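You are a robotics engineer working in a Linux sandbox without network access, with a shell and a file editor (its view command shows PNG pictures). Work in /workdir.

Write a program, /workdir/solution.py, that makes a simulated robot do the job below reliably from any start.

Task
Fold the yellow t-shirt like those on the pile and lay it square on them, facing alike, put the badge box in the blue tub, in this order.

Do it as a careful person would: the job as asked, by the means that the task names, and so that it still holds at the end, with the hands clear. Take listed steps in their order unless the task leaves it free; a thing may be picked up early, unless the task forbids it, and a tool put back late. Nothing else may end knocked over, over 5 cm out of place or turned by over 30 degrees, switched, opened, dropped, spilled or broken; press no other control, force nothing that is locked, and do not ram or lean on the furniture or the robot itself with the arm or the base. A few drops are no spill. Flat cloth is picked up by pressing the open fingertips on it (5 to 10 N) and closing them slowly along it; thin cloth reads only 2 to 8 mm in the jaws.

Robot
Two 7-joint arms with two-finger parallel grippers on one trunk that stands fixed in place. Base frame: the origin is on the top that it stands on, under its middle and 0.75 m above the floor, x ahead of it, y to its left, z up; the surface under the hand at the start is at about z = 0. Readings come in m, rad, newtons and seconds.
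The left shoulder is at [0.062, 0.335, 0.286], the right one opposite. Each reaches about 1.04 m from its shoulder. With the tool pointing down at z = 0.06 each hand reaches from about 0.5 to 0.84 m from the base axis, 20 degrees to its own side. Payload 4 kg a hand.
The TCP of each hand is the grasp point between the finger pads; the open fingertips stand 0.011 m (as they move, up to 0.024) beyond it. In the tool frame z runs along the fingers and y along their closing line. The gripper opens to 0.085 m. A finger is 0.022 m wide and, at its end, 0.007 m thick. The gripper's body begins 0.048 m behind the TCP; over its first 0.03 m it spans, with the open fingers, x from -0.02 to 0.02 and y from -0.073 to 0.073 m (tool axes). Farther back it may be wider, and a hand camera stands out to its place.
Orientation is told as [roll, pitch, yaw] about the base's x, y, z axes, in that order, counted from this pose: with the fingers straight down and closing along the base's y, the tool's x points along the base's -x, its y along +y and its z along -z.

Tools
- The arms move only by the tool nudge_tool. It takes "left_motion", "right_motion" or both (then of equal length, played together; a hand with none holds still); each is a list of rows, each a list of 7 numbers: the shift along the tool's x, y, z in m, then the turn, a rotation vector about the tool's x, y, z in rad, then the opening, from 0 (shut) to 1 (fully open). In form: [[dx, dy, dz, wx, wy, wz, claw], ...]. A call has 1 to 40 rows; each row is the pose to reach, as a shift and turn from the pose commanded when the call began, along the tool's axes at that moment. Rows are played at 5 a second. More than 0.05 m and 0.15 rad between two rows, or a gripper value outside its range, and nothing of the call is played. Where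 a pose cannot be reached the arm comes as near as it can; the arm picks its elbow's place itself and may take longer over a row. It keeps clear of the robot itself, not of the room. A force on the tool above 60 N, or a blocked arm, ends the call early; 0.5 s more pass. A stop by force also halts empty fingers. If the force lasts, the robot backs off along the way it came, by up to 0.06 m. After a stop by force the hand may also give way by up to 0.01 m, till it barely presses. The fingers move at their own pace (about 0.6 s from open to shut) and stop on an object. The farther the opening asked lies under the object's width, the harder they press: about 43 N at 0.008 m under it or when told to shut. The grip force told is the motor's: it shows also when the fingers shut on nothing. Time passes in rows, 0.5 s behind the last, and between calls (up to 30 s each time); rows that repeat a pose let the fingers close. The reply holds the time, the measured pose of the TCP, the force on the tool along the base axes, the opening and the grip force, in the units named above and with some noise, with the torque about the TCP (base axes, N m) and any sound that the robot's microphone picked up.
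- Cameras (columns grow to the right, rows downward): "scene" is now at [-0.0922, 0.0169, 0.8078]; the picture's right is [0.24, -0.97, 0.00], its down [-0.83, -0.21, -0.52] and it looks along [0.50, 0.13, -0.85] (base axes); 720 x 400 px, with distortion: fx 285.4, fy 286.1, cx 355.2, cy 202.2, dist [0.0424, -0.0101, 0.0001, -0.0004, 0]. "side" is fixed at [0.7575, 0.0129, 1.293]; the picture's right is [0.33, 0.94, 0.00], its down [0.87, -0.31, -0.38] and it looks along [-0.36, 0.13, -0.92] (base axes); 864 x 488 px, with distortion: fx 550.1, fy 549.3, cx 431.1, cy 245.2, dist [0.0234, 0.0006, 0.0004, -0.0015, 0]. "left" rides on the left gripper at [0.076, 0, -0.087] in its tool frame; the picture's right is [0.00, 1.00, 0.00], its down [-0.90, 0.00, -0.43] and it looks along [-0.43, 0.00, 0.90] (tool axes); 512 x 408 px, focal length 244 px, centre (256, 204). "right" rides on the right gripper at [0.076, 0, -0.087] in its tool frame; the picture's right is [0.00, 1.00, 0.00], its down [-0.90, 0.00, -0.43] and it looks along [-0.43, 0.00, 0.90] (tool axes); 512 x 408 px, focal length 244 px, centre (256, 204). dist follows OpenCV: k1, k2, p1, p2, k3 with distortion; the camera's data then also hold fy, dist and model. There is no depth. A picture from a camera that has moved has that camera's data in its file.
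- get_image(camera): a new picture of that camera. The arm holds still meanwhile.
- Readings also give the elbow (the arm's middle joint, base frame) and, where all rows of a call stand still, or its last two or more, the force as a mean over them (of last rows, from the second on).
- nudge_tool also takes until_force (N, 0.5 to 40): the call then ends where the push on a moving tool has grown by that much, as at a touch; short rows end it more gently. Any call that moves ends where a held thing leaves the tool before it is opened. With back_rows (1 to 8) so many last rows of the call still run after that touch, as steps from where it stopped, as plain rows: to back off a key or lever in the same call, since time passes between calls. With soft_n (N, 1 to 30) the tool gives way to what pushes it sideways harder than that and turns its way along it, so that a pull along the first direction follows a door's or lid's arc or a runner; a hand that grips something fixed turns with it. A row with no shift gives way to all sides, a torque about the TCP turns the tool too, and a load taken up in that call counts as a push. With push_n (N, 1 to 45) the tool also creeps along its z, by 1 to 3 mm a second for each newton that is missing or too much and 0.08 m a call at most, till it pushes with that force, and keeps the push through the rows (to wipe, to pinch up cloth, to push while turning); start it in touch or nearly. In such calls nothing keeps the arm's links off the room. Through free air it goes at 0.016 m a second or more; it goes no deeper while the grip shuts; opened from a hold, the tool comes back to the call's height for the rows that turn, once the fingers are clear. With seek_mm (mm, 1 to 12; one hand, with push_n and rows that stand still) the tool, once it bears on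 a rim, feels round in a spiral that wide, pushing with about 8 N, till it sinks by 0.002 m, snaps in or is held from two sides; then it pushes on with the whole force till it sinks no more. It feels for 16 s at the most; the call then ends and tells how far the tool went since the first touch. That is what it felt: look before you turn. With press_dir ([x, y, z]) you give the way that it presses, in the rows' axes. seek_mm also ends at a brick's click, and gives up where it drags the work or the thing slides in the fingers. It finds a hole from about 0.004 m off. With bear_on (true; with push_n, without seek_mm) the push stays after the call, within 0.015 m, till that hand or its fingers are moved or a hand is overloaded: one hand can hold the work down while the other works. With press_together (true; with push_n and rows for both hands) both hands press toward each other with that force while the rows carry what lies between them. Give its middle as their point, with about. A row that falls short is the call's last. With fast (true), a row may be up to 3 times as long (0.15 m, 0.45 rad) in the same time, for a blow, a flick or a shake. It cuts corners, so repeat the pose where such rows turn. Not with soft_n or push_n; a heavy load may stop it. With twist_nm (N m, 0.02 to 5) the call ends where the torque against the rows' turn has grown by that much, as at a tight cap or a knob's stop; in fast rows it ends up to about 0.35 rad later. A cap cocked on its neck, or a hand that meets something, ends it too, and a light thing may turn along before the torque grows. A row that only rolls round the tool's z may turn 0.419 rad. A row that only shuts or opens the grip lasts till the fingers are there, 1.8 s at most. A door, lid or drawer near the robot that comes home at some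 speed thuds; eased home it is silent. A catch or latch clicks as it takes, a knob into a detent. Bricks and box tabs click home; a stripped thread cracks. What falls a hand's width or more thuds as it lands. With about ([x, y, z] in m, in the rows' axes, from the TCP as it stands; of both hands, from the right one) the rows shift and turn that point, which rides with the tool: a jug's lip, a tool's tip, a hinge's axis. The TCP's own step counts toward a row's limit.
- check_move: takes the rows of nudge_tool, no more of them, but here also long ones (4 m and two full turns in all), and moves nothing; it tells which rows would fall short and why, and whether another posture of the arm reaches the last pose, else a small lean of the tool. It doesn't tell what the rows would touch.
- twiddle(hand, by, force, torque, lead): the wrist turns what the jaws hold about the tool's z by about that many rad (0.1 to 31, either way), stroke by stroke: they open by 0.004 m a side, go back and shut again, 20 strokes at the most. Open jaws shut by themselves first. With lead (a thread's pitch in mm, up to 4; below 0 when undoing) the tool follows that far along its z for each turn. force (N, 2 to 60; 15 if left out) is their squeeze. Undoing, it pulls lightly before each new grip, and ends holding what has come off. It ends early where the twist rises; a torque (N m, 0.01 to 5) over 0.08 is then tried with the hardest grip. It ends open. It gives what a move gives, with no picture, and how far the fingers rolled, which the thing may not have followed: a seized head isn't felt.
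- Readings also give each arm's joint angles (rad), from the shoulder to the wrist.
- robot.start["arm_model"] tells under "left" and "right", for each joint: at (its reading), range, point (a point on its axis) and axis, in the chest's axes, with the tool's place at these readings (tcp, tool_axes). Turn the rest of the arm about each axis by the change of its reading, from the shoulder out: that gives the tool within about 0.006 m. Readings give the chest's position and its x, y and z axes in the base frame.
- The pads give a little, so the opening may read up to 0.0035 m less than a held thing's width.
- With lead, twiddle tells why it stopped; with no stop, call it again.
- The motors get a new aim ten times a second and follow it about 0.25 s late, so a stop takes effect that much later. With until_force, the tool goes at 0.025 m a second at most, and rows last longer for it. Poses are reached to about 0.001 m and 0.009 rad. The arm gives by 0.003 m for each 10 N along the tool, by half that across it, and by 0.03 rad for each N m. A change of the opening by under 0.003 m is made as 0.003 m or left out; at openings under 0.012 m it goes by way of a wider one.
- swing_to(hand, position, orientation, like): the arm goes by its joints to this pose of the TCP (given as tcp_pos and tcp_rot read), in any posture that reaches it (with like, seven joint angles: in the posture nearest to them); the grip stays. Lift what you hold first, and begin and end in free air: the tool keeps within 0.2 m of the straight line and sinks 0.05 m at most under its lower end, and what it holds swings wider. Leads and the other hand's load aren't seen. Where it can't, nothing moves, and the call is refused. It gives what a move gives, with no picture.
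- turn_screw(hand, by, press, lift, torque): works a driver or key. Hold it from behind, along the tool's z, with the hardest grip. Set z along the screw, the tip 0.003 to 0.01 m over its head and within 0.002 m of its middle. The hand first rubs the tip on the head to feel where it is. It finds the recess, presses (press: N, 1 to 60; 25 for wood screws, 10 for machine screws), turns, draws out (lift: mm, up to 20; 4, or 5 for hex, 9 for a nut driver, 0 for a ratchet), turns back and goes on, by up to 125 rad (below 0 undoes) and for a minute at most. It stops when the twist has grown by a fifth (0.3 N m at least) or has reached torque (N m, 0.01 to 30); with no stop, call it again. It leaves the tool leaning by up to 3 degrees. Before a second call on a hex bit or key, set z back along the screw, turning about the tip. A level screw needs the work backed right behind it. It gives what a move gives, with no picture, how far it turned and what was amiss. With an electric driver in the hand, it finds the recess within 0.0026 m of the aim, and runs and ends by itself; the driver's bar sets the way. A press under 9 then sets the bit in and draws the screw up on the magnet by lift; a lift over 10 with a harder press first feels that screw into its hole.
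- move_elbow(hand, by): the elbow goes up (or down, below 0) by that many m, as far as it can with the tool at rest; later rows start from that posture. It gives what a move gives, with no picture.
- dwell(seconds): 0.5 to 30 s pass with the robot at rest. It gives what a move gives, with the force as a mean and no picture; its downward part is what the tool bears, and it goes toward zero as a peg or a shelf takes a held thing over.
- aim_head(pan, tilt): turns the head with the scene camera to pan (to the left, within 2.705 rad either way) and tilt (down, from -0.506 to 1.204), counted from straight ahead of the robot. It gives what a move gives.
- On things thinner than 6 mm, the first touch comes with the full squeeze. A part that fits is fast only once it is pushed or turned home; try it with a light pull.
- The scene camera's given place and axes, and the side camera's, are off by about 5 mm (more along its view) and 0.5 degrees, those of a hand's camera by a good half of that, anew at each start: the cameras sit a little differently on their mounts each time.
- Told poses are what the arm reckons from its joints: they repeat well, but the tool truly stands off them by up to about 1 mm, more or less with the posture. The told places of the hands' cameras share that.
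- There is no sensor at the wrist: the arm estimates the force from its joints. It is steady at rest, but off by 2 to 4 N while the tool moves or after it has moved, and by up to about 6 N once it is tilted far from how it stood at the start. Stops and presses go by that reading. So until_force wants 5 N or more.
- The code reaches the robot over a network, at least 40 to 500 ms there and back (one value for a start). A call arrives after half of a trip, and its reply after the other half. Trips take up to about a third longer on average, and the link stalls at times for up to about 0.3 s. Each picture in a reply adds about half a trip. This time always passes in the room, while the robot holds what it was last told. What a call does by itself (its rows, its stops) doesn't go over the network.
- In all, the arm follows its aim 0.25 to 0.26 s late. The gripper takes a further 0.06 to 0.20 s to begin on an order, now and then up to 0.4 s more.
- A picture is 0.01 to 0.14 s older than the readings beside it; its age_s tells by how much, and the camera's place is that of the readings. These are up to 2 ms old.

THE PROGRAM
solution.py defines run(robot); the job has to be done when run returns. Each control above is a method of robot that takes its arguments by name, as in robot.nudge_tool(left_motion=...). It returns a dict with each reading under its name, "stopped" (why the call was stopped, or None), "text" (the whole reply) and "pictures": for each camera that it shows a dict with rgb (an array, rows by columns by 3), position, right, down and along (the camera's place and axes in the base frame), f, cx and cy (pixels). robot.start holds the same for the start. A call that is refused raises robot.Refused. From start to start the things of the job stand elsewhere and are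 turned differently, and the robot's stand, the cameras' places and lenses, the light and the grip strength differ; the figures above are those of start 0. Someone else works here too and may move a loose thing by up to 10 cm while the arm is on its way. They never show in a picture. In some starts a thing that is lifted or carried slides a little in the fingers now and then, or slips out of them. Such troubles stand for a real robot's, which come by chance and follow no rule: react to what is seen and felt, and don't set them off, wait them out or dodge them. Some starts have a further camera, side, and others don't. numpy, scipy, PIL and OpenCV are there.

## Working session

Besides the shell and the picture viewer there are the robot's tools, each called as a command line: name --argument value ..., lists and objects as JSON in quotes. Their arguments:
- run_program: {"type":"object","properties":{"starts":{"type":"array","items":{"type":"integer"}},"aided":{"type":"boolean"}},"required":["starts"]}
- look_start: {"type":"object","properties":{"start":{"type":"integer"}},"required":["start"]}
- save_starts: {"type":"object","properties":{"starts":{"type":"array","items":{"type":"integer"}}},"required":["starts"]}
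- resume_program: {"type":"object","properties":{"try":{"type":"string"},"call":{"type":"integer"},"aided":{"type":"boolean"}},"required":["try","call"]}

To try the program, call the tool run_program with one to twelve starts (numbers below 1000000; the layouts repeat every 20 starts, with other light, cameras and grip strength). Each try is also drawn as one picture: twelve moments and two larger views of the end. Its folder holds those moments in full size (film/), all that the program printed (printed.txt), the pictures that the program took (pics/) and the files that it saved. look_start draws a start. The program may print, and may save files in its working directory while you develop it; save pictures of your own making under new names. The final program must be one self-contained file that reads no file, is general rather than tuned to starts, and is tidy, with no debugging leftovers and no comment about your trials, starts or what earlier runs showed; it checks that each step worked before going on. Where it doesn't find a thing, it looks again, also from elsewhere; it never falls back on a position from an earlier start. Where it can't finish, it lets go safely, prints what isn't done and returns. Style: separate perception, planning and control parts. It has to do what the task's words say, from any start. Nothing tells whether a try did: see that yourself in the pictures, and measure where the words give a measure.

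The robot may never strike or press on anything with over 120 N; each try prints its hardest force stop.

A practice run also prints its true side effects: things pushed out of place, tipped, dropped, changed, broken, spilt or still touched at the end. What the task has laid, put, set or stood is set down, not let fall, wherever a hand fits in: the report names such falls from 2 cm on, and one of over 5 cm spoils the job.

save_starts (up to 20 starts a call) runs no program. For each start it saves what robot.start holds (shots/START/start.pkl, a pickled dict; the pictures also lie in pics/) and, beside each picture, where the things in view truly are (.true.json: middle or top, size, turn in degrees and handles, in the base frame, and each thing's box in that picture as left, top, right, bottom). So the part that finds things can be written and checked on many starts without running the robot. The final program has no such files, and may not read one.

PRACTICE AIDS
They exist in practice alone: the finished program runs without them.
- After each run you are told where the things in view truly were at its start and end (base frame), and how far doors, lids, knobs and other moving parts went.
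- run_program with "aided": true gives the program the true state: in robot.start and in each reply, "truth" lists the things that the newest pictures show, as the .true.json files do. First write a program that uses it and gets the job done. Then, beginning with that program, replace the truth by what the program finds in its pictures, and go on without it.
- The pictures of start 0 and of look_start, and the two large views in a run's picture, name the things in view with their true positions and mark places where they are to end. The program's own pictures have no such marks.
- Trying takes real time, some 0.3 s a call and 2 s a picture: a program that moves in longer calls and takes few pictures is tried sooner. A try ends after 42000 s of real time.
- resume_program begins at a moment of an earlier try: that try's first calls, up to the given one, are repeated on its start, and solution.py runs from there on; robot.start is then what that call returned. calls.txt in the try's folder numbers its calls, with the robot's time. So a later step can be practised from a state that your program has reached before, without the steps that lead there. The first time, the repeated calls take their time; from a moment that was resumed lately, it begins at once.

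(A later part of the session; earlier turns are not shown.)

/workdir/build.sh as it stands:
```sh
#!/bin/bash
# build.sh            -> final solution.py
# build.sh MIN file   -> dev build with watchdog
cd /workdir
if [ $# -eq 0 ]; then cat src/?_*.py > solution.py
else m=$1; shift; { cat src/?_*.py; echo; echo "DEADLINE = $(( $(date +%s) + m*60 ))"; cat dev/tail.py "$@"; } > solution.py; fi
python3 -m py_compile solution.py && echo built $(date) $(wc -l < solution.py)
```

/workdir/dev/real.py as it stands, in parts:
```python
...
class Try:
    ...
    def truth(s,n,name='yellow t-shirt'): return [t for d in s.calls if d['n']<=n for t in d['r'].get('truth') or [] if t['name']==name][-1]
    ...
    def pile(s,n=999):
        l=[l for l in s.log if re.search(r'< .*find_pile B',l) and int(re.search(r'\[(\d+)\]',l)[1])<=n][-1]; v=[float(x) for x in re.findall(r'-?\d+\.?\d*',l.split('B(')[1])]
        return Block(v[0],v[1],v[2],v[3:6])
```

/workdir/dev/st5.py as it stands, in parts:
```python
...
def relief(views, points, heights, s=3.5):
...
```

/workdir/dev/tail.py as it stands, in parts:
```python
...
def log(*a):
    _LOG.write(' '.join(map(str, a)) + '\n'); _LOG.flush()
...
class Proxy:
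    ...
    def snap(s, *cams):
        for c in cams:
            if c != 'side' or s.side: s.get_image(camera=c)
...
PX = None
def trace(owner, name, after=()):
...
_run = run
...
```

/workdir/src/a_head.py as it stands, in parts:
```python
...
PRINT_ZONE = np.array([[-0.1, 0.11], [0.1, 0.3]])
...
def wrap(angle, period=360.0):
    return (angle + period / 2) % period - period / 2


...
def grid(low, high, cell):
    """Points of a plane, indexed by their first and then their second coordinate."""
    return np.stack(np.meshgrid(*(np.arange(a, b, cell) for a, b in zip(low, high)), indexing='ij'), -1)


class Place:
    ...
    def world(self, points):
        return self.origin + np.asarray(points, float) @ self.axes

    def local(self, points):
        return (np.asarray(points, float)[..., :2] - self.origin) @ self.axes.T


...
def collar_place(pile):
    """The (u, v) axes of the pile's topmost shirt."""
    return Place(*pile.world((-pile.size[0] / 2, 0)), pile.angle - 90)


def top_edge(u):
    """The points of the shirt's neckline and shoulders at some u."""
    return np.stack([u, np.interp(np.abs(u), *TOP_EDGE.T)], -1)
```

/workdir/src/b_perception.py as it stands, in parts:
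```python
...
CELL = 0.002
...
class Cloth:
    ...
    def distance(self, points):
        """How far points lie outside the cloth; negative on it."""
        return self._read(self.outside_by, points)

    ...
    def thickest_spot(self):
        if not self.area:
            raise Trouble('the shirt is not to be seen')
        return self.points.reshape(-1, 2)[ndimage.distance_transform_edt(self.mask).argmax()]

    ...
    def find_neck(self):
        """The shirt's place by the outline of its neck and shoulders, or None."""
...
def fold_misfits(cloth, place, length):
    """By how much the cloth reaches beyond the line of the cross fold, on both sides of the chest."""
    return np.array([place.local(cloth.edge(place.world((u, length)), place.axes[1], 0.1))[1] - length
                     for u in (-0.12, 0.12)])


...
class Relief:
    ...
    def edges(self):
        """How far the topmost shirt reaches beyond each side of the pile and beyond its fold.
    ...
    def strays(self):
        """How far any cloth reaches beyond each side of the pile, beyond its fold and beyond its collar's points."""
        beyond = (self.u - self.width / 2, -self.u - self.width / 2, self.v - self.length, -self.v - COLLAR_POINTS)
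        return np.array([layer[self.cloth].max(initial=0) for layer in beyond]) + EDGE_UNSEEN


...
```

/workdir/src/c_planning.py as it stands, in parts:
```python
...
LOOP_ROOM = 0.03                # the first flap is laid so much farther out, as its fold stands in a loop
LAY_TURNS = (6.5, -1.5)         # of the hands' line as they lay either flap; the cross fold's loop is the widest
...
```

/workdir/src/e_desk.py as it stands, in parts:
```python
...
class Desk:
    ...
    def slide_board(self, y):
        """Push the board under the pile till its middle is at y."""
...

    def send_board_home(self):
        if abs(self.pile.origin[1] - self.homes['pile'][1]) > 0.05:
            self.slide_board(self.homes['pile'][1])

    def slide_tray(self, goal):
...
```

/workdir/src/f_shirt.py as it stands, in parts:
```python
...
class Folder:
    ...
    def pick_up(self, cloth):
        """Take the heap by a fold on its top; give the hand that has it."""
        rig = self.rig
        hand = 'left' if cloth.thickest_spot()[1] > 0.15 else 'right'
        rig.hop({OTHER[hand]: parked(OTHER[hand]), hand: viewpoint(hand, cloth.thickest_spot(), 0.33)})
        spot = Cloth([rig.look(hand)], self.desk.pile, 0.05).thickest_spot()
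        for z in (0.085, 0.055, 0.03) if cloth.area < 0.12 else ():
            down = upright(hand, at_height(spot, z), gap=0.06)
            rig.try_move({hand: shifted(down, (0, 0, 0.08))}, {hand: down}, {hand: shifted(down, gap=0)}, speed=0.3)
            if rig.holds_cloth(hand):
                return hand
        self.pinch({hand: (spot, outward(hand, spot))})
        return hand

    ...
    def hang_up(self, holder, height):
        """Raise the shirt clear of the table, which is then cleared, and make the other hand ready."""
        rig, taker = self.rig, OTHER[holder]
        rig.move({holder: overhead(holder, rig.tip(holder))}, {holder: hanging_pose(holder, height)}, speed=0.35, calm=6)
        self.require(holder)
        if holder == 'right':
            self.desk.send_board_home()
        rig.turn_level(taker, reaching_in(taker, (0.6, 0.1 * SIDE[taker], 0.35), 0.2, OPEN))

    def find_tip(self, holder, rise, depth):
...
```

```bash
cd /workdir; cat dev/b3.py dev/trace.py dev/tail.py
```

```text
_sq = lies_square
def _truth(): 
    t = PX.truth.get('yellow t-shirt') or {}
    return {k: t[k] for k in ('corners', 'neck', 'top_z', 'lies_open') if k in t}
def lies_square(relief, place, pile):
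    t = collar_place(pile); m = PRINT_ZONE.mean(0); ok = _sq(relief, place, pile)
    e = relief.overhangs(relief.rise > 0.008); a = relief.overhangs(relief.cloth)
    log(f'  SQUARE [{PX.n}] offset', t.local(place.world(m)) - m, 'angle', round(wrap(place.angle - t.angle), 1),
        'edges', [np.percentile(x, (2, 50, 98)).round(3).tolist() for x in e], 'out', [round(x.max(), 3) for x in a],
        'rise', np.percentile(relief.rise, (80, 95, 99.5)), ok, _truth())
    im = cv2.applyColorMap(np.uint8(np.clip((relief.rise + 0.02) / 0.09, 0, 1) * 255), cv2.COLORMAP_JET) * relief.cloth[..., None].astype(np.uint8)
    box = np.array([(-pile.size[1] / 2, 0), (pile.size[1] / 2, pile.size[0])]); c = np.rint((box - (-0.2, -0.05)) / CELL).astype(int)
    cv2.rectangle(im, tuple(map(int, c[0, ::-1])), tuple(map(int, c[1, ::-1])), (255, 255, 255)); cv2.imwrite(f'relief{PX.n:03d}.png', im)
    PX.snap('side', 'scene')
    return ok
_ih = is_halved
def is_halved(cloth, place, pile):
    ok = _ih(cloth, place, pile); length = pile.size[0]; m = fold_misfits(cloth, place, length)
    chest = place.world(grid((-0.15, 0.055), (0.15, length - 0.03), 0.01)); cover = (cloth.distance(chest) < 0).mean()
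    log('  HALVED', ok, m, 'angle', round(place.angle, 1), 'cover', round(cover, 3), 'neckline', round(abs(cloth.distance(place.world(top_edge(np.linspace(-0.13, 0.13, 27))))).max(), 3))
    return ok
trace(Rig, 'tauten')
VARIANTS = [(0.022, 7), (0.030, 7), (0.030, 2), (0.038, 2)]
def _lay(self, cloth, place):
    global LOOP_ROOM, LOOP_TURN
    rig, pile = self.rig, self.desk.pile
    u = pile.size[1] / 2 + SIDE_FOLD_SLACK
    misfits = fold_misfits(cloth, place, pile.size[0])
    fold = pile.size[0] + misfits[1]
    grips = np.array([(u, np.clip(2 * fold - SHIRT_LENGTH + HEM_GRIP, *NEAR_COLLAR)), (u, fold - FOLD_GRIP)])
    self.pinch(fold_line_pinches(place.world(grips), pile.angle), gap=DEEP_PINCH_GAP)
    hold = Hold(rig.now)
    x, y, _, line = hold.stance
    order = [VARIANTS[(i + LANE) % len(VARIANTS)] for i in range(len(VARIANTS))]
    for i, (LOOP_ROOM, LOOP_TURN) in enumerate(order if not self.lays else order[-1:]):
        last = stances if i else None
        stances = zigzag(pile, grips - (0, misfits.mean() / 2))
        if i: rig.carry(hold, last[3], last[2], last[1], stances[0], speed=0.3, calm=4)
        else: rig.carry(hold, (x - 0.05, y, 0.2, line), (x - 0.12, y, stances[0][2], line), stances[0], speed=0.25)
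        self.require(*HANDS)
        rig.carry(hold, *stances[1:], speed=0.2, calm=2)
        PX.snap('side', 'scene')
        c = np.array(_truth().get('corners', [[0, 0, 0]]), float)
        log(f'  LAID [{PX.n}]', i, LOOP_ROOM, LOOP_TURN, np.c_[collar_place(pile).local(c), c[:, 2:]].round(3).tolist(), _truth())
    PX.snap('left', 'right')
    self.release(*HANDS)
Folder.lay_on_pile = _lay; trace(Folder, 'lay_on_pile', ('side',))
trace(Cloth, 'find_hem'); trace(None, 'lies_square'); trace(Rig, 'turn_level')
def dev_run(robot): _run(robot)
for _n in ('pick_up', 'pick_up_by_collar', 'hang_up', 'find_tip', 'take_tip', 'hand_over', 'take_corners', 'check_on_pile', 'look_closely'): trace(Folder, _n)
trace(Folder, 'pinch', ('left', 'right'))
for _n in ('lay_doubled', 'spread', 'fold_in_half', 'lay_on_pile'): trace(Folder, _n, ('side',))
for _n in ('survey', 'find_basket', 'find_pile', 'find_box', 'find_tray', 'find_tub', 'slide_basket', 'slide_board', 'slide_tray', 'put_box_in_tub'): trace(Desk, _n)
for _n in ('is_halved', 'hanging_tip', 'collar_spots', 'fold_misfits', 'shoulder_spots', 'seam_spots'): trace(None, _n)
_carry = Rig.carry
def _c(self, hold, *st, **k):
    _carry(self, hold, *st, **k); log('   stance', hold.stance, round(hold.span, 3))
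    if st[-1][2] > 0.2: PX.snap('side', *(['scene'] if st[-1][0] < .7 else []))
Rig.carry = _c
_pd = Folder.put_down
def _put_down(self):
    log('PUT DOWN'); PX.snap('scene', 'side'); _pd(self)
Folder.put_down = _put_down
_ns = Folder.next_step
def _nx(self):
    global RIG; RIG = self.rig
    save_state(self); log(f'> [{PX.n}] t={PX.t} next_step'); return _ns(self)
Folder.next_step = _nx


# ======================================================================== DEV ONLY
import json as _json, os as _os, time as _time, traceback as _tb, pickle as _pickle
np.set_printoptions(precision=3, suppress=True, linewidth=200)
_LOG = open('log.txt', 'w'); _J = open('calls.jsonl', 'w')
try: LANE = int(_os.getcwd().rsplit('start', 1)[1].split('_')[0])
except Exception: LANE = 0
_print = print
def log(*a):
    _LOG.write(' '.join(map(str, a)) + '\n'); _LOG.flush()
def print(*a):
    log('PRINT', *a); _print(*a)
class Stop(BaseException): pass
class Proxy:
    def __init__(s, robot):
        s.r = robot; s.start = robot.start; s.Refused = robot.Refused; s.n = 0; s.t = robot.start.get('t', 0); s.side = 'side' in robot.start.get('pictures', {}) or _os.path.exists('pics/000_side.png')
        s.truth = {}; s.deadline = DEADLINE; s.note('start', {}, {k: v for k, v in robot.start.items() if k != 'arm_model'})
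    def note(s, name, kw, r):
        _J.write(_json.dumps({'n': s.n, 'name': name, 'kw': kw, 'r': {k: v for k, v in r.items() if k != 'pictures'}}, default=lambda o: np.asarray(o).tolist()) + '\n'); _J.flush()
        for t in r.get('truth') or []: s.truth[t['name']] = t
    def __getattr__(s, name):
        def call(**kw):
            if _time.time() > s.deadline: raise Stop()
            t = _time.time()
            try: r = getattr(s.r, name)(**kw)
            except s.Refused as e:
                log(f'   REFUSED {name} {e}'); _J.write(_json.dumps({'n': s.n, 'name': name, 'kw': kw, 'refused': str(e)}, default=lambda o: np.asarray(o).tolist()) + '\n'); raise
            s.n += 1; s.note(name, kw, r); hands = [h for h in HANDS if h + '_motion' in kw or kw.get('hand') == h]
            opt = {k: v for k, v in kw.items() if k in ('fast', 'push_n', 'until_force', 'camera')}
            rows = len(kw[hands[0] + '_motion']) if name == 'nudge_tool' else ''
            dt = r.get('t', s.t) - s.t; s.t = r.get('t', s.t)
            log(f"   [{s.n}] {name} {rows} {opt or ''} t={s.t} dt={dt:.1f} real={_time.time() - t:.0f} {_time.strftime('%H:%M')}", ('STOP ' + r['stopped'][:150]) if r.get('stopped') else '')
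            for h in hands:
                log(f"        {h[0]} {np.array(r[h + '_tcp_pos'])} F{np.array(r[h + '_force'])} w={r[h + '_width']} g={r[h + '_grip_force']} q{np.round(r[h + '_joint angles'], 1)}")
            extra = [l for l in r.get('text', '').split('\n') if l and not l.startswith(('t:', 'left_', 'right_', 'chest', 'head pan', 'left joints', 'right joints', 'stopped')) and name != 'get_image']
            if extra: log('        TEXT', ' | '.join(extra)[:400])
            return r
        return call
    def snap(s, *cams):
        for c in cams:
            if c != 'side' or s.side: s.get_image(camera=c)
def brief(x):
    if isinstance(x, Block): return f'B({x.origin} {x.angle:.0f} {x.size})'
    if isinstance(x, Place): return f'P({x.origin} {x.angle:.0f})'
    if isinstance(x, (tuple, list)): return '(' + ','.join(map(brief, x)) + ')'
    if isinstance(x, float): return f'{x:.3f}'
    return str(x) if isinstance(x, (str, int, np.ndarray, type(None), np.bool_)) else ''
PX = None
def trace(owner, name, after=()):
    fn = getattr(owner, name) if owner else globals()[name]
    def w(*a, **k):
        if owner in (Folder, Desk): log(f'> [{PX.n}] {name}')
        try: r = fn(*a, **k)
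        except Trouble as e:
            log(f'< [{PX.n}] t={PX.t} {name} TROUBLE {e}'); raise
        log(f'< [{PX.n}] t={PX.t} {name} {brief(r)}')
        PX.snap(*after)
        return r
    setattr(owner, name, w) if owner else globals().__setitem__(name, w)
def _wrapfind(name, attr):
    fn = getattr(Cloth, name)
    def f(self, *a):
        pl = fn(self, *a); m = getattr(self, attr, 9)
        im = np.dstack([self.mask * 200, self.ink * 255, ~self.seen * 100]).astype(np.uint8)
        if pl: cv2.polylines(im, [np.rint(((pl.world(np.vstack([top_edge(np.linspace(-.374, .374, 60)), [(.235, .25), (.235, .365), (-.235, .365), (-.235, .25)]])) - TABLE[0]) / CELL)[:, ::-1]).astype(np.int32)], True, (0, 255, 255))
        im = im[::-1, ::-1].copy(); cv2.putText(im, f'{LANE}:{PX.n} {name[5:]} {m:.4f}', (4, 350), 0, .8, (0, 255, 0), 2); cv2.imwrite(f'm{PX.n:03d}_{name[5:]}.png', im)
        log(f'  {name} {m:.4f} {brief(pl)} area {self.area:.3f}')
        return pl
    setattr(Cloth, name, f)
_wrapfind('find_neck', 'neck_misfit'); _wrapfind('find_print', 'print_misfit')
def save_state(folder):
    log(f'STATE {PX.n} ' + repr(_pickle.dumps(({k: (v if not isinstance(v, Block) else ('B', *v.origin, v.angle, tuple(v.size), v.foot)) for k, v in folder.desk.__dict__.items() if k not in ('rig', 'ink')}, folder.rig.now, folder.tried)).hex()))
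    np.save('ink.npy', folder.desk.ink)
_run = run
def run(robot):
    global PX
    PX = Proxy(robot); log('LANE', LANE, _time.ctime())
    try: dev_run(PX)
    except Stop: log('STOPPED', _time.ctime())
    except Exception: log(_tb.format_exc())
    log('END', PX.t, _time.ctime())
```

```bash
cd /workdir; sed -n 62,135p src/d_control.py; cat dev/an16.py dev/an17.py dev/an15.py dev/real.py dev/pick.py; ls keep/016_start10 keep/016_start10/pics | head -40; cat sim/devtest.py
```

```text
            try:
                return self.swing(hand, goal, (-float(np.radians(goal[3])) * SIDE[hand], *ELBOW_UP))
            except Trouble as trouble:
                print(f'Trying again: {trouble}.')
        raise Trouble(f'the {hand} arm cannot be unwound')

    def turn_level(self, hand, waypoint):
        """Bring an empty hand to a level waypoint, by the joints if the robot finds a way."""
        try:
            self.swing(hand, waypoint + (0, 0, 0, 0, 4, 0, 0), REACHING_IN)     # the dip avoids gimbal lock
        except Trouble:
            self.hop({hand: waypoint})

    def settle(self, goals):
        """Go to waypoints with empty hands, and straighten an arm that has wound itself up."""
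        self.hop(goals)
        for hand, waypoint in goals.items():
            joints = self.state[hand + '_joint angles']
            if joints[1] < -0.1 or max(abs(joints[2]), abs(joints[4])) > 1.3:
                self.unwind(hand, waypoint)
                self.hop({hand: waypoint})

    def _rows(self, hand, track):
        """Rows for nudge_tool, and whether they are too long for plain rows."""
        track = np.vstack([self.now[hand], track])
        axes = np.array([tool_axes(*waypoint[3:6]) for waypoint in track])
        tcps = track[:, :3] - TIP * axes[:, :, 2]
        turns = Rotation.from_matrix(axes[0].T @ axes)
        too_long = (np.linalg.norm(np.diff(tcps, axis=0), axis=1).max() > 0.049
                    or (turns[:-1].inv() * turns[1:]).magnitude().max() > 0.145)
        rows = np.c_[(tcps - tcps[0]) @ axes[0], turns.as_rotvec(), np.clip(track[:, 6] / OPEN, 0, 1)]
        return rows[1:].tolist(), bool(too_long)

    def _split_sharp_turns(self, tracks):
        """The tracks with rows put in wherever one row would turn a tool too far."""
        full = {hand: np.vstack([self.now[hand], track]) for hand, track in tracks.items()}
        turns = [Rotation.from_matrix([tool_axes(*waypoint[3:6]) for waypoint in track]) for track in full.values()]
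        parts = np.ceil(np.max([(r[:-1].inv() * r[1:]).magnitude() for r in turns], 0) / 0.36 + 1e-9)
        return {hand: resample(track, parts, 1) for hand, track in full.items()}

    def play(self, tracks, **options):
        """Play one waypoint a row; tell whether the hands arrived. Options go to nudge_tool."""
        tracks = self._split_sharp_turns(tracks)
        for first in range(0, len(next(iter(tracks.values()))), 40):
            arguments = dict(options)
            for hand, track in tracks.items():
                arguments[hand + '_motion'], too_long = self._rows(hand, track[first:first + 40])
                if too_long:
                    arguments['fast'] = True
            self._order(self.robot.nudge_tool, **arguments)
            arrived = not self.state['stopped']
            for hand, track in tracks.items():
                self.now[hand] = track[first:first + 40][-1].copy()
                tip, axes = self._measured(hand)
                askew = Rotation.from_matrix(axes.T @ tool_axes(*self.now[hand][3:6])).magnitude()
                arrived = arrived and norm(tip - self.tip(hand)) < 0.015 and askew < 0.08
            for hand in tracks:
                astray = norm(self._measured(hand)[0] - self.tip(hand)) > 0.003 and norm(self.force(hand)) < 4
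                if options or astray or not arrived:
                    self._adopt_measured(hand)
            if not arrived:
                return False
        return True

    def try_move(self, *legs, speed=0.4, calm=1, **options):
        """Play legs in turn. A leg maps hands to waypoints and may set its 'speed' and least 'rows'."""
        hands = [hand for hand in HANDS if any(hand in leg for leg in legs)]
        keys, rows = [np.array([self.now[hand] for hand in hands])], []
        for leg in legs:
            keys.append(np.array([leg.get(hand, last) for hand, last in zip(hands, keys[-1])]))
            step = keys[-1] - keys[-2]
            turn = abs(np.c_[step[:, 3:6], step[:, 3] - step[:, 5]]).max()
            travel = np.linalg.norm(step[:, :3], axis=1).max() / (leg.get('speed', speed) * ROW_TIME)
            rows.append(np.ceil(max(leg.get('rows', 1), travel, turn / 16) - 1e-6))
"""true corners of the laid shirt against the true pile; v from the pile's middle (+-0.186), u (+-0.143)"""
from real import *
run=sys.argv[1]
for lane in map(int,sys.argv[2].split(',')):
    T=Try(run,lane)
    for n in T.marks(r'SQUARE \['):
        tr=[t for d in T.calls if d['n']<=n for t in d['r'].get('truth') or [] if t['name']=='folded yellow t-shirt']
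        top=[t for t in tr if t['centre'][2]>.03][-1]
        P=Place(*top['centre'][:2],top['yaw']-180); pile=T.pile(n)
        print(lane,'true pile',top['centre'],top['yaw'],'seen',pile.origin,pile.angle,pile.size)
        t=T.truth(n); q=np.array(t['corners']+[t['neck'],t['centre']]); print('   corners,neck,centre (u,v,z)',np.c_[P.local(q),q[:,2]].round(3).tolist(),t['top_z'])
"""relief measures offline: an17.py RUN lanes"""
from real import *
ims=[];labs=[]
for lane in map(int,sys.argv[2].split(',')):
    T=Try(sys.argv[1],lane); ink=np.load(T.dir+'/ink.npy')
    for n in T.marks(r'SQUARE \['):
        ks=sorted(k for k,(c,f) in T.files.items() if k<=n and c=='left')[-4:]; views=[T.view(k) for k in ks]; pile=T.pile(n)
        r=Relief(views,pile); place=Cloth(views[:1],None,pile.top+FOLDED_HEIGHT).find_print(ink); t=collar_place(pile); m=PRINT_ZONE.mean(0)
        print(lane,n,place and (t.local(place.world(m))-m,round(wrap(place.angle-t.angle),1)),r.edges().round(3).tolist(),r.strays(),np.percentile(r.rise,(95,99.5)),place and lies_square(r,place,pile))
"""an15.py RUN lanes : rectified side views of each lay"""
from real import *
run=sys.argv[1]; ims=[];labels=[]
for lane in map(int,sys.argv[2].split(',')):
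    T=Try(run,lane)
    for l in [l for l in T.log if 'LAID' in l]:
        n=int(re.search(r'\[(\d+)\]',l)[1]); pile=T.pile(n); c=collar_place(pile)
        g=grid((-0.21,-0.06),(0.19,0.44),0.0011); v=T.view(n,'side'); im=v.sample(at_height(c.world(g),0.062))
        y=is_yellow(im); im=np.clip((im/np.median(im[y],0)*(200,160,40)-(200,160,40))*1.8+(200,160,40),0,255).astype(np.uint8)[...,::-1].copy()
        b=np.rint((np.array([(-pile.size[1]/2,0),(pile.size[1]/2,pile.size[0])])-(-.21,-.06))/.0011).astype(int)
        cv2.rectangle(im,tuple(map(int,b[0,::-1])),tuple(map(int,b[1,::-1])),(255,0,0))
        t=T.truth(n)
        for p in t['corners']+[t['neck']]: q=(c.local(p)-(-.21,-.06))/.0011; cv2.circle(im,(int(q[1]),int(q[0])),3,(0,0,255),-1)
        ims.append(im); labels.append(f"{lane} "+' '.join(l.split(']')[1].split()[:3])+f" top {t['top_z']}")
mont.montage(ims,4,470,labels=labels)
"""offline access to real tries: views with limbs, states"""
import json,glob,re,os,sys,numpy as np,cv2
sys.path.insert(0,'/workdir/sim'); import mont
np.set_printoptions(precision=3,suppress=True,linewidth=220)
for _f in sorted(glob.glob('/workdir/src/?_*.py')): exec(compile(open(_f).read(),_f,'exec'))
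class Try:
    def __init__(s,run,lane):
        s.dir=(glob.glob(f'/workdir/keep/{run}_*start{lane}') or glob.glob(f'/workdir/runs/{run}_*start{lane}'))[0]; s.lane=lane
        s.calls=[d for d in map(json.loads,open(s.dir+'/calls.jsonl')) if 'r' in d]; s.log=open(s.dir+'/log.txt').read().split('\n')
        s.files={}
        for cam in('scene','left','right','side'):
            fs=[f for f in sorted(glob.glob(f'{s.dir}/pics/*_{cam}.png')) if not os.path.basename(f).startswith('000_')]
            for d,f in zip([d for d in s.calls if d['name']=='get_image' and d['kw']['camera']==cam],fs): s.files[d['n']]=(cam,f)
    def state(s,n): return [d['r'] for d in s.calls if d['n']<=n and 'left_tcp_pos' in d['r']][-1]
    def truth(s,n,name='yellow t-shirt'): return [t for d in s.calls if d['n']<=n for t in d['r'].get('truth') or [] if t['name']==name][-1]
    def marks(s,key): return [int(re.search(r'\[(\d+)\]',l)[1]) for l in s.log if re.search(key,l) and re.search(r'\[(\d+)\]',l)]
    def rig(s,n):
        r=Rig.__new__(Rig); r.state=s.state(n); return r
    def tip(s,n,h): return s.rig(n)._measured(h)[0]
    def last(s,n,cam): return max(k for k,(c,f) in s.files.items() if k<=n and c==cam)
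    def view(s,n,cam=None):
        if cam: n=s.last(n,cam)
        cam,f=s.files[n]; p=json.load(open(f[:-3]+'json')); p['rgb']=cv2.imread(f)[...,::-1]; r=s.rig(n)
        return View(p,r._limbs(cam),r.gap(cam) if cam in HANDS else None)
    def pile(s,n=999):
        l=[l for l in s.log if re.search(r'< .*find_pile B',l) and int(re.search(r'\[(\d+)\]',l)[1])<=n][-1]; v=[float(x) for x in re.findall(r'-?\d+\.?\d*',l.split('B(')[1])]
        return Block(v[0],v[1],v[2],v[3:6])
"""pick.py RUN COLS W 'spec' ... ; spec = KEY[+k]:camera[:x0,y0,x1,y1]  -> k-th picture of that camera after the log line matching KEY"""
import sys,re,glob,cv2,numpy as np
sys.path.insert(0,'/workdir/sim'); import mont
run,cols,w=sys.argv[1],int(sys.argv[2]),int(sys.argv[3]); ims=[];labels=[]
lanes=None
if '@' in run: run,l=run.split('@'); lanes=[int(x) for x in l.split(',')]
dirs=sorted(glob.glob(f'/workdir/keep/{run}_*start*') or glob.glob(f'/workdir/runs/{run}_*start*'),key=lambda d:int(re.findall(r'start(\d+)',d)[-1]))
for d in dirs:
    lane=int(re.findall(r'start(\d+)',d)[-1])
    if lanes and lane not in lanes: continue
    L=open(d+'/log.txt').read().split('\n')
    for spec in sys.argv[4:]:
        p=spec.split(':'); m=re.match(r'(.*?)(?:#(\d+))?([+-]\d+)?$',p[0]); key,occ,k=m[1],int(m[2] or 0),int(m[3] or 0)
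        hit=[l for l in L if re.search(key,l) and re.search(r'\[(\d+)\]',l)]
        im=None
        if len(hit)>occ:
            n=int(re.search(r'\[(\d+)\]',hit[occ])[1]); fs=sorted(glob.glob(f'{d}/pics/*_{p[1]}.png')); ns=[0]+[int(re.search(r'\[(\d+)\]',l)[1]) for l in L if 'get_image' in l and p[1] in l]
            i=sum(x<=n for x in ns)+k
            if 0<=i<len(fs):
                im=cv2.imread(fs[i]); lab=f'{lane}:{ns[i]}'
                if len(p)>2: x0,y0,x1,y1=map(int,p[2].split(',')); im=im[y0:y1,x0:x1]
        if im is not None: ims.append(im); labels.append(lab)
        elif len(sys.argv)>5: ims.append(np.zeros((10,20,3),np.uint8)); labels.append(str(lane))
mont.montage(ims,cols,w,labels=labels)
keep/016_start10:
calls.jsonl
calls.txt
film
film.png
ink.npy
log.txt
m043_neck.png
m043_print.png
m072_neck.png
m072_print.png
m097_print.png
m099_print.png
m147_print.png
pics
printed.txt
relief147.png
solution.py

keep/016_start10/pics:
000_left.json
000_left.png
000_right.json
000_right.png
000_scene.json
000_scene.png
000_side.json
000_side.png
007_left.json
007_left.png
009_left.json
009_left.png
012_left.json
012_left.png
014_left.json
014_left.png
017_left.json
017_left.png
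019_left.json
019_left.png
"""run /workdir/solution.py (dev build) in the stand-in"""
import os,sys,shutil,runpy
os.environ['OMP_NUM_THREADS']=os.environ['OPENBLAS_NUM_THREADS']='1'
from world import *
cv2.setNumThreads(1)
n=int(sys.argv[1]); out=f'/workdir/sim/o/000_start{n}'; shutil.rmtree(out,ignore_errors=True); os.makedirs(out); os.chdir(out)
R=Robot(n,out=out,**{'lb':.016,'comp':.03,**eval('dict('+','.join(sys.argv[2:])+')')})
g={'__name__':'sol'}; exec(compile(open('/workdir/solution.py').read(),'solution.py','exec'),g)
_ft=g['Folder'].take_tip
def _take_tip(self,holder):
    R.rehang(holder); R.idle(.4); return _ft(self,holder)
g['Folder'].take_tip=_take_tip
g['run'](R); print({k:(np.round(T.c-T.c0,3).tolist()) for k,T in R.th.items()},'sim',round(R.t),'awake',round(R.awake))
```

```bash
cd /workdir; mkdir -p old/v15 && cp src/* old/v15/ 2>/dev/null
python3 - <<'E'
import re
p='src/e_desk.py'; s=open(p).read()
s=s.replace("""    def send_board_home(self):
        if abs(self.pile.origin[1] - self.homes['pile'][1]) > 0.05:
            self.slide_board(self.homes['pile'][1])
""","""    def board_is_home(self):
        return abs(self.pile.origin[1] - self.homes['pile'][1]) < 0.05
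""")
open(p,'w').write(s)
p='src/f_shirt.py'; s=open(p).read()
s=s.replace("""        hand = 'left' if cloth.thickest_spot()[1] > 0.15 else 'right'
""","""        hand = 'left' if cloth.thickest_spot()[1] > 0.15 and self.desk.board_is_home() else 'right'
""")
s=s.replace("""        if holder == 'right':
            self.desk.send_board_home()
""","""        if holder == 'right' and not self.desk.board_is_home():
            self.desk.slide_board(self.desk.homes['pile'][1])
""")
s=s.replace("""        desk.send_board_home()
        neck = None if place else whole.find_neck()
""","""        neck = whole.find_neck() if desk.board_is_home() and not place else None
""")
open(p,'w').write(s)
E
grep -n "send_board_home\|board_is_home" src/*.py
cat > dev/b4.py <<'E'
_sq = lies_square
def _truth(): 
    t = PX.truth.get('yellow t-shirt') or {}
    return {k: t[k] for k in ('corners', 'neck', 'top_z', 'lies_open') if k in t}
def lies_square(relief, place, pile):
    t = collar_place(pile); m = PRINT_ZONE.mean(0); ok = _sq(relief, place, pile)
    log(f'  SQUARE [{PX.n}] offset', t.local(place.world(m)) - m, 'angle', round(wrap(place.angle - t.angle), 1),
        'edges', relief.edges().round(3).tolist(), 'strays', relief.strays(),
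        'rise', np.percentile(relief.rise, (80, 95, 99.5)), ok, _truth())
    im = cv2.applyColorMap(np.uint8(np.clip((relief.rise + 0.02) / 0.09, 0, 1) * 255), cv2.COLORMAP_JET) * relief.cloth[..., None].astype(np.uint8)
    box = np.array([(-pile.size[1] / 2, 0), (pile.size[1] / 2, pile.size[0])]); c = np.rint((box - (-0.2, -0.05)) / CELL).astype(int)
    cv2.rectangle(im, tuple(map(int, c[0, ::-1])), tuple(map(int, c[1, ::-1])), (255, 255, 255)); cv2.imwrite(f'relief{PX.n:03d}.png', im)
    PX.snap('side', 'scene')
    log(f'  LAID [{PX.n}] 0 {LOOP_ROOM} {LAY_TURNS[0]}')
    return ok
_ih = is_halved
def is_halved(cloth, place, pile):
    ok = _ih(cloth, place, pile); length = pile.size[0]; m = fold_misfits(cloth, place, length)
    chest = place.world(grid((-0.15, 0.055), (0.15, length - 0.03), 0.01)); cover = (cloth.distance(chest) < 0).mean()
    log('  HALVED', ok, m, 'angle', round(place.angle, 1), 'cover', round(cover, 3), 'neckline', round(abs(cloth.distance(place.world(top_edge(np.linspace(-0.13, 0.13, 27))))).max(), 3))
    return ok
trace(Rig, 'tauten')
trace(Cloth, 'find_hem'); trace(None, 'lies_square'); trace(Rig, 'turn_level')
def dev_run(robot):
    _run(robot); PX.snap('side', 'scene'); log(f'FINAL [{PX.n}]', _truth())
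E
./build.sh 60 dev/trace.py dev/b4.py; nproc; cd sim; for n in 1 2; do (timeout 560 python3 devtest.py $n > /tmp/dt$n.txt 2>&1 &) ; done; sleep 420; tail -5 /tmp/dt1.txt /tmp/dt2.txt
```

```text
src/e_desk.py:116:    def board_is_home(self):
src/f_shirt.py:99:        hand = 'left' if cloth.thickest_spot()[1] > 0.15 and self.desk.board_is_home() else 'right'
src/f_shirt.py:125:        if holder == 'right' and not self.desk.board_is_home():
src/f_shirt.py:289:        neck = whole.find_neck() if desk.board_is_home() and not place else None
built Sat Jan 2 00:23:07 UTC 2027 1660
2tail: option used in invalid context -- 5
```

```bash
cd /workdir; for f in /tmp/dt1.txt /tmp/dt2.txt; do echo == $f; tail -n 5 $f; done; pgrep -af devtest; for n in 1 2; do grep -v '^ ' sim/o/000_start$n/log.txt | cut -c1-160 | tail -n 12; done
```

```text
== /tmp/dt1.txt
Trying again: the shirt does not lie spread out with its print up.
!! [898] t=1395.0 press left 33
!! [927] t=1448.0 hand touches basket 15
The badge box is in the tub, and the shirt is on the pile, but not done neatly.
{'basket': [0.0, -0.008, 0.0], 'board': [0.0, -0.007, 0.0], 'pile': [0.0, -0.007, 0.0], 'box': [-0.004, 0.197, 0.0], 'tub': [0.0, 0.0, 0.0], 'tray': [0.0, 0.0, 0.0]} sim 1481 awake 1116
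== /tmp/dt2.txt
!! [25] t=41.2 hand touches basket 13
Trying again: the shirt does not lie spread out with its print up.
Trying again: the shirt does not lie spread out with its print up.
Giving up: the shirt could not be folded. Not done: fold the shirt onto the pile, put the moved things back, put the badge box in the tub, take the hands away.
{'basket': [0.0, -0.262, 0.0], 'board': [0.0, 0.0, 0.0], 'pile': [0.0, 0.0, 0.0], 'box': [0.0, 0.0, 0.0], 'tub': [0.0, 0.0, 0.0], 'tray': [0.0, 0.0, 0.0]} sim 1806 awake 1408
> [931] find_box
< [933] t=1457.5 find_box B([0.653 0.502] 79 [0.075 0.05  0.03 ])
> [933] find_box
< [935] t=1458.7 find_box B([0.653 0.502] 79 [0.075 0.05  0.03 ])
> [942] find_tub
< [944] t=1477.3 find_tub B([0.649 0.699] 89 [0.15  0.11  0.035])
> [944] find_box
< [946] t=1478.5 find_box B([0.65  0.699] -89 [0.075 0.05  0.03 ])
< [946] t=1478.5 put_box_in_tub None
PRINT The badge box is in the tub, and the shirt is on the pile, but not done neatly.
FINAL [948] {}
END 1480.7 Sat Jan  2 00:27:29 2027
> [1142] take_tip
> [1142] find_tip
< [1144] t=1791.2 hanging_tip [0.58  0.102 0.265]
< [1146] t=1791.2 hanging_tip [0.602 0.09  0.265]
< [1148] t=1791.2 hanging_tip [0.614 0.084 0.265]
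< [1148] t=1791.2 find_tip [0.608 0.087 0.265]
< [1149] t=1795.7 take_tip None
< [1150] t=1799.7 take_corners None
< [1152] t=1805.3 lay_doubled None
PRINT Giving up: the shirt could not be folded. Not done: fold the shirt onto the pile, put the moved things back, put the badge box in the tub, take the hands 
FINAL [1153] {}
END 1805.3 Sat Jan  2 00:28:29 2027
```

```bash
cd /workdir; cp src/* old/v15/; ./build.sh 100 dev/trace.py dev/b4.py; df -h /workdir | tail -n 1
```

```text
built Sat Jan 2 00:36:23 UTC 2027 1660
/dev/vda        252G  7.5G   74G  10% /
```

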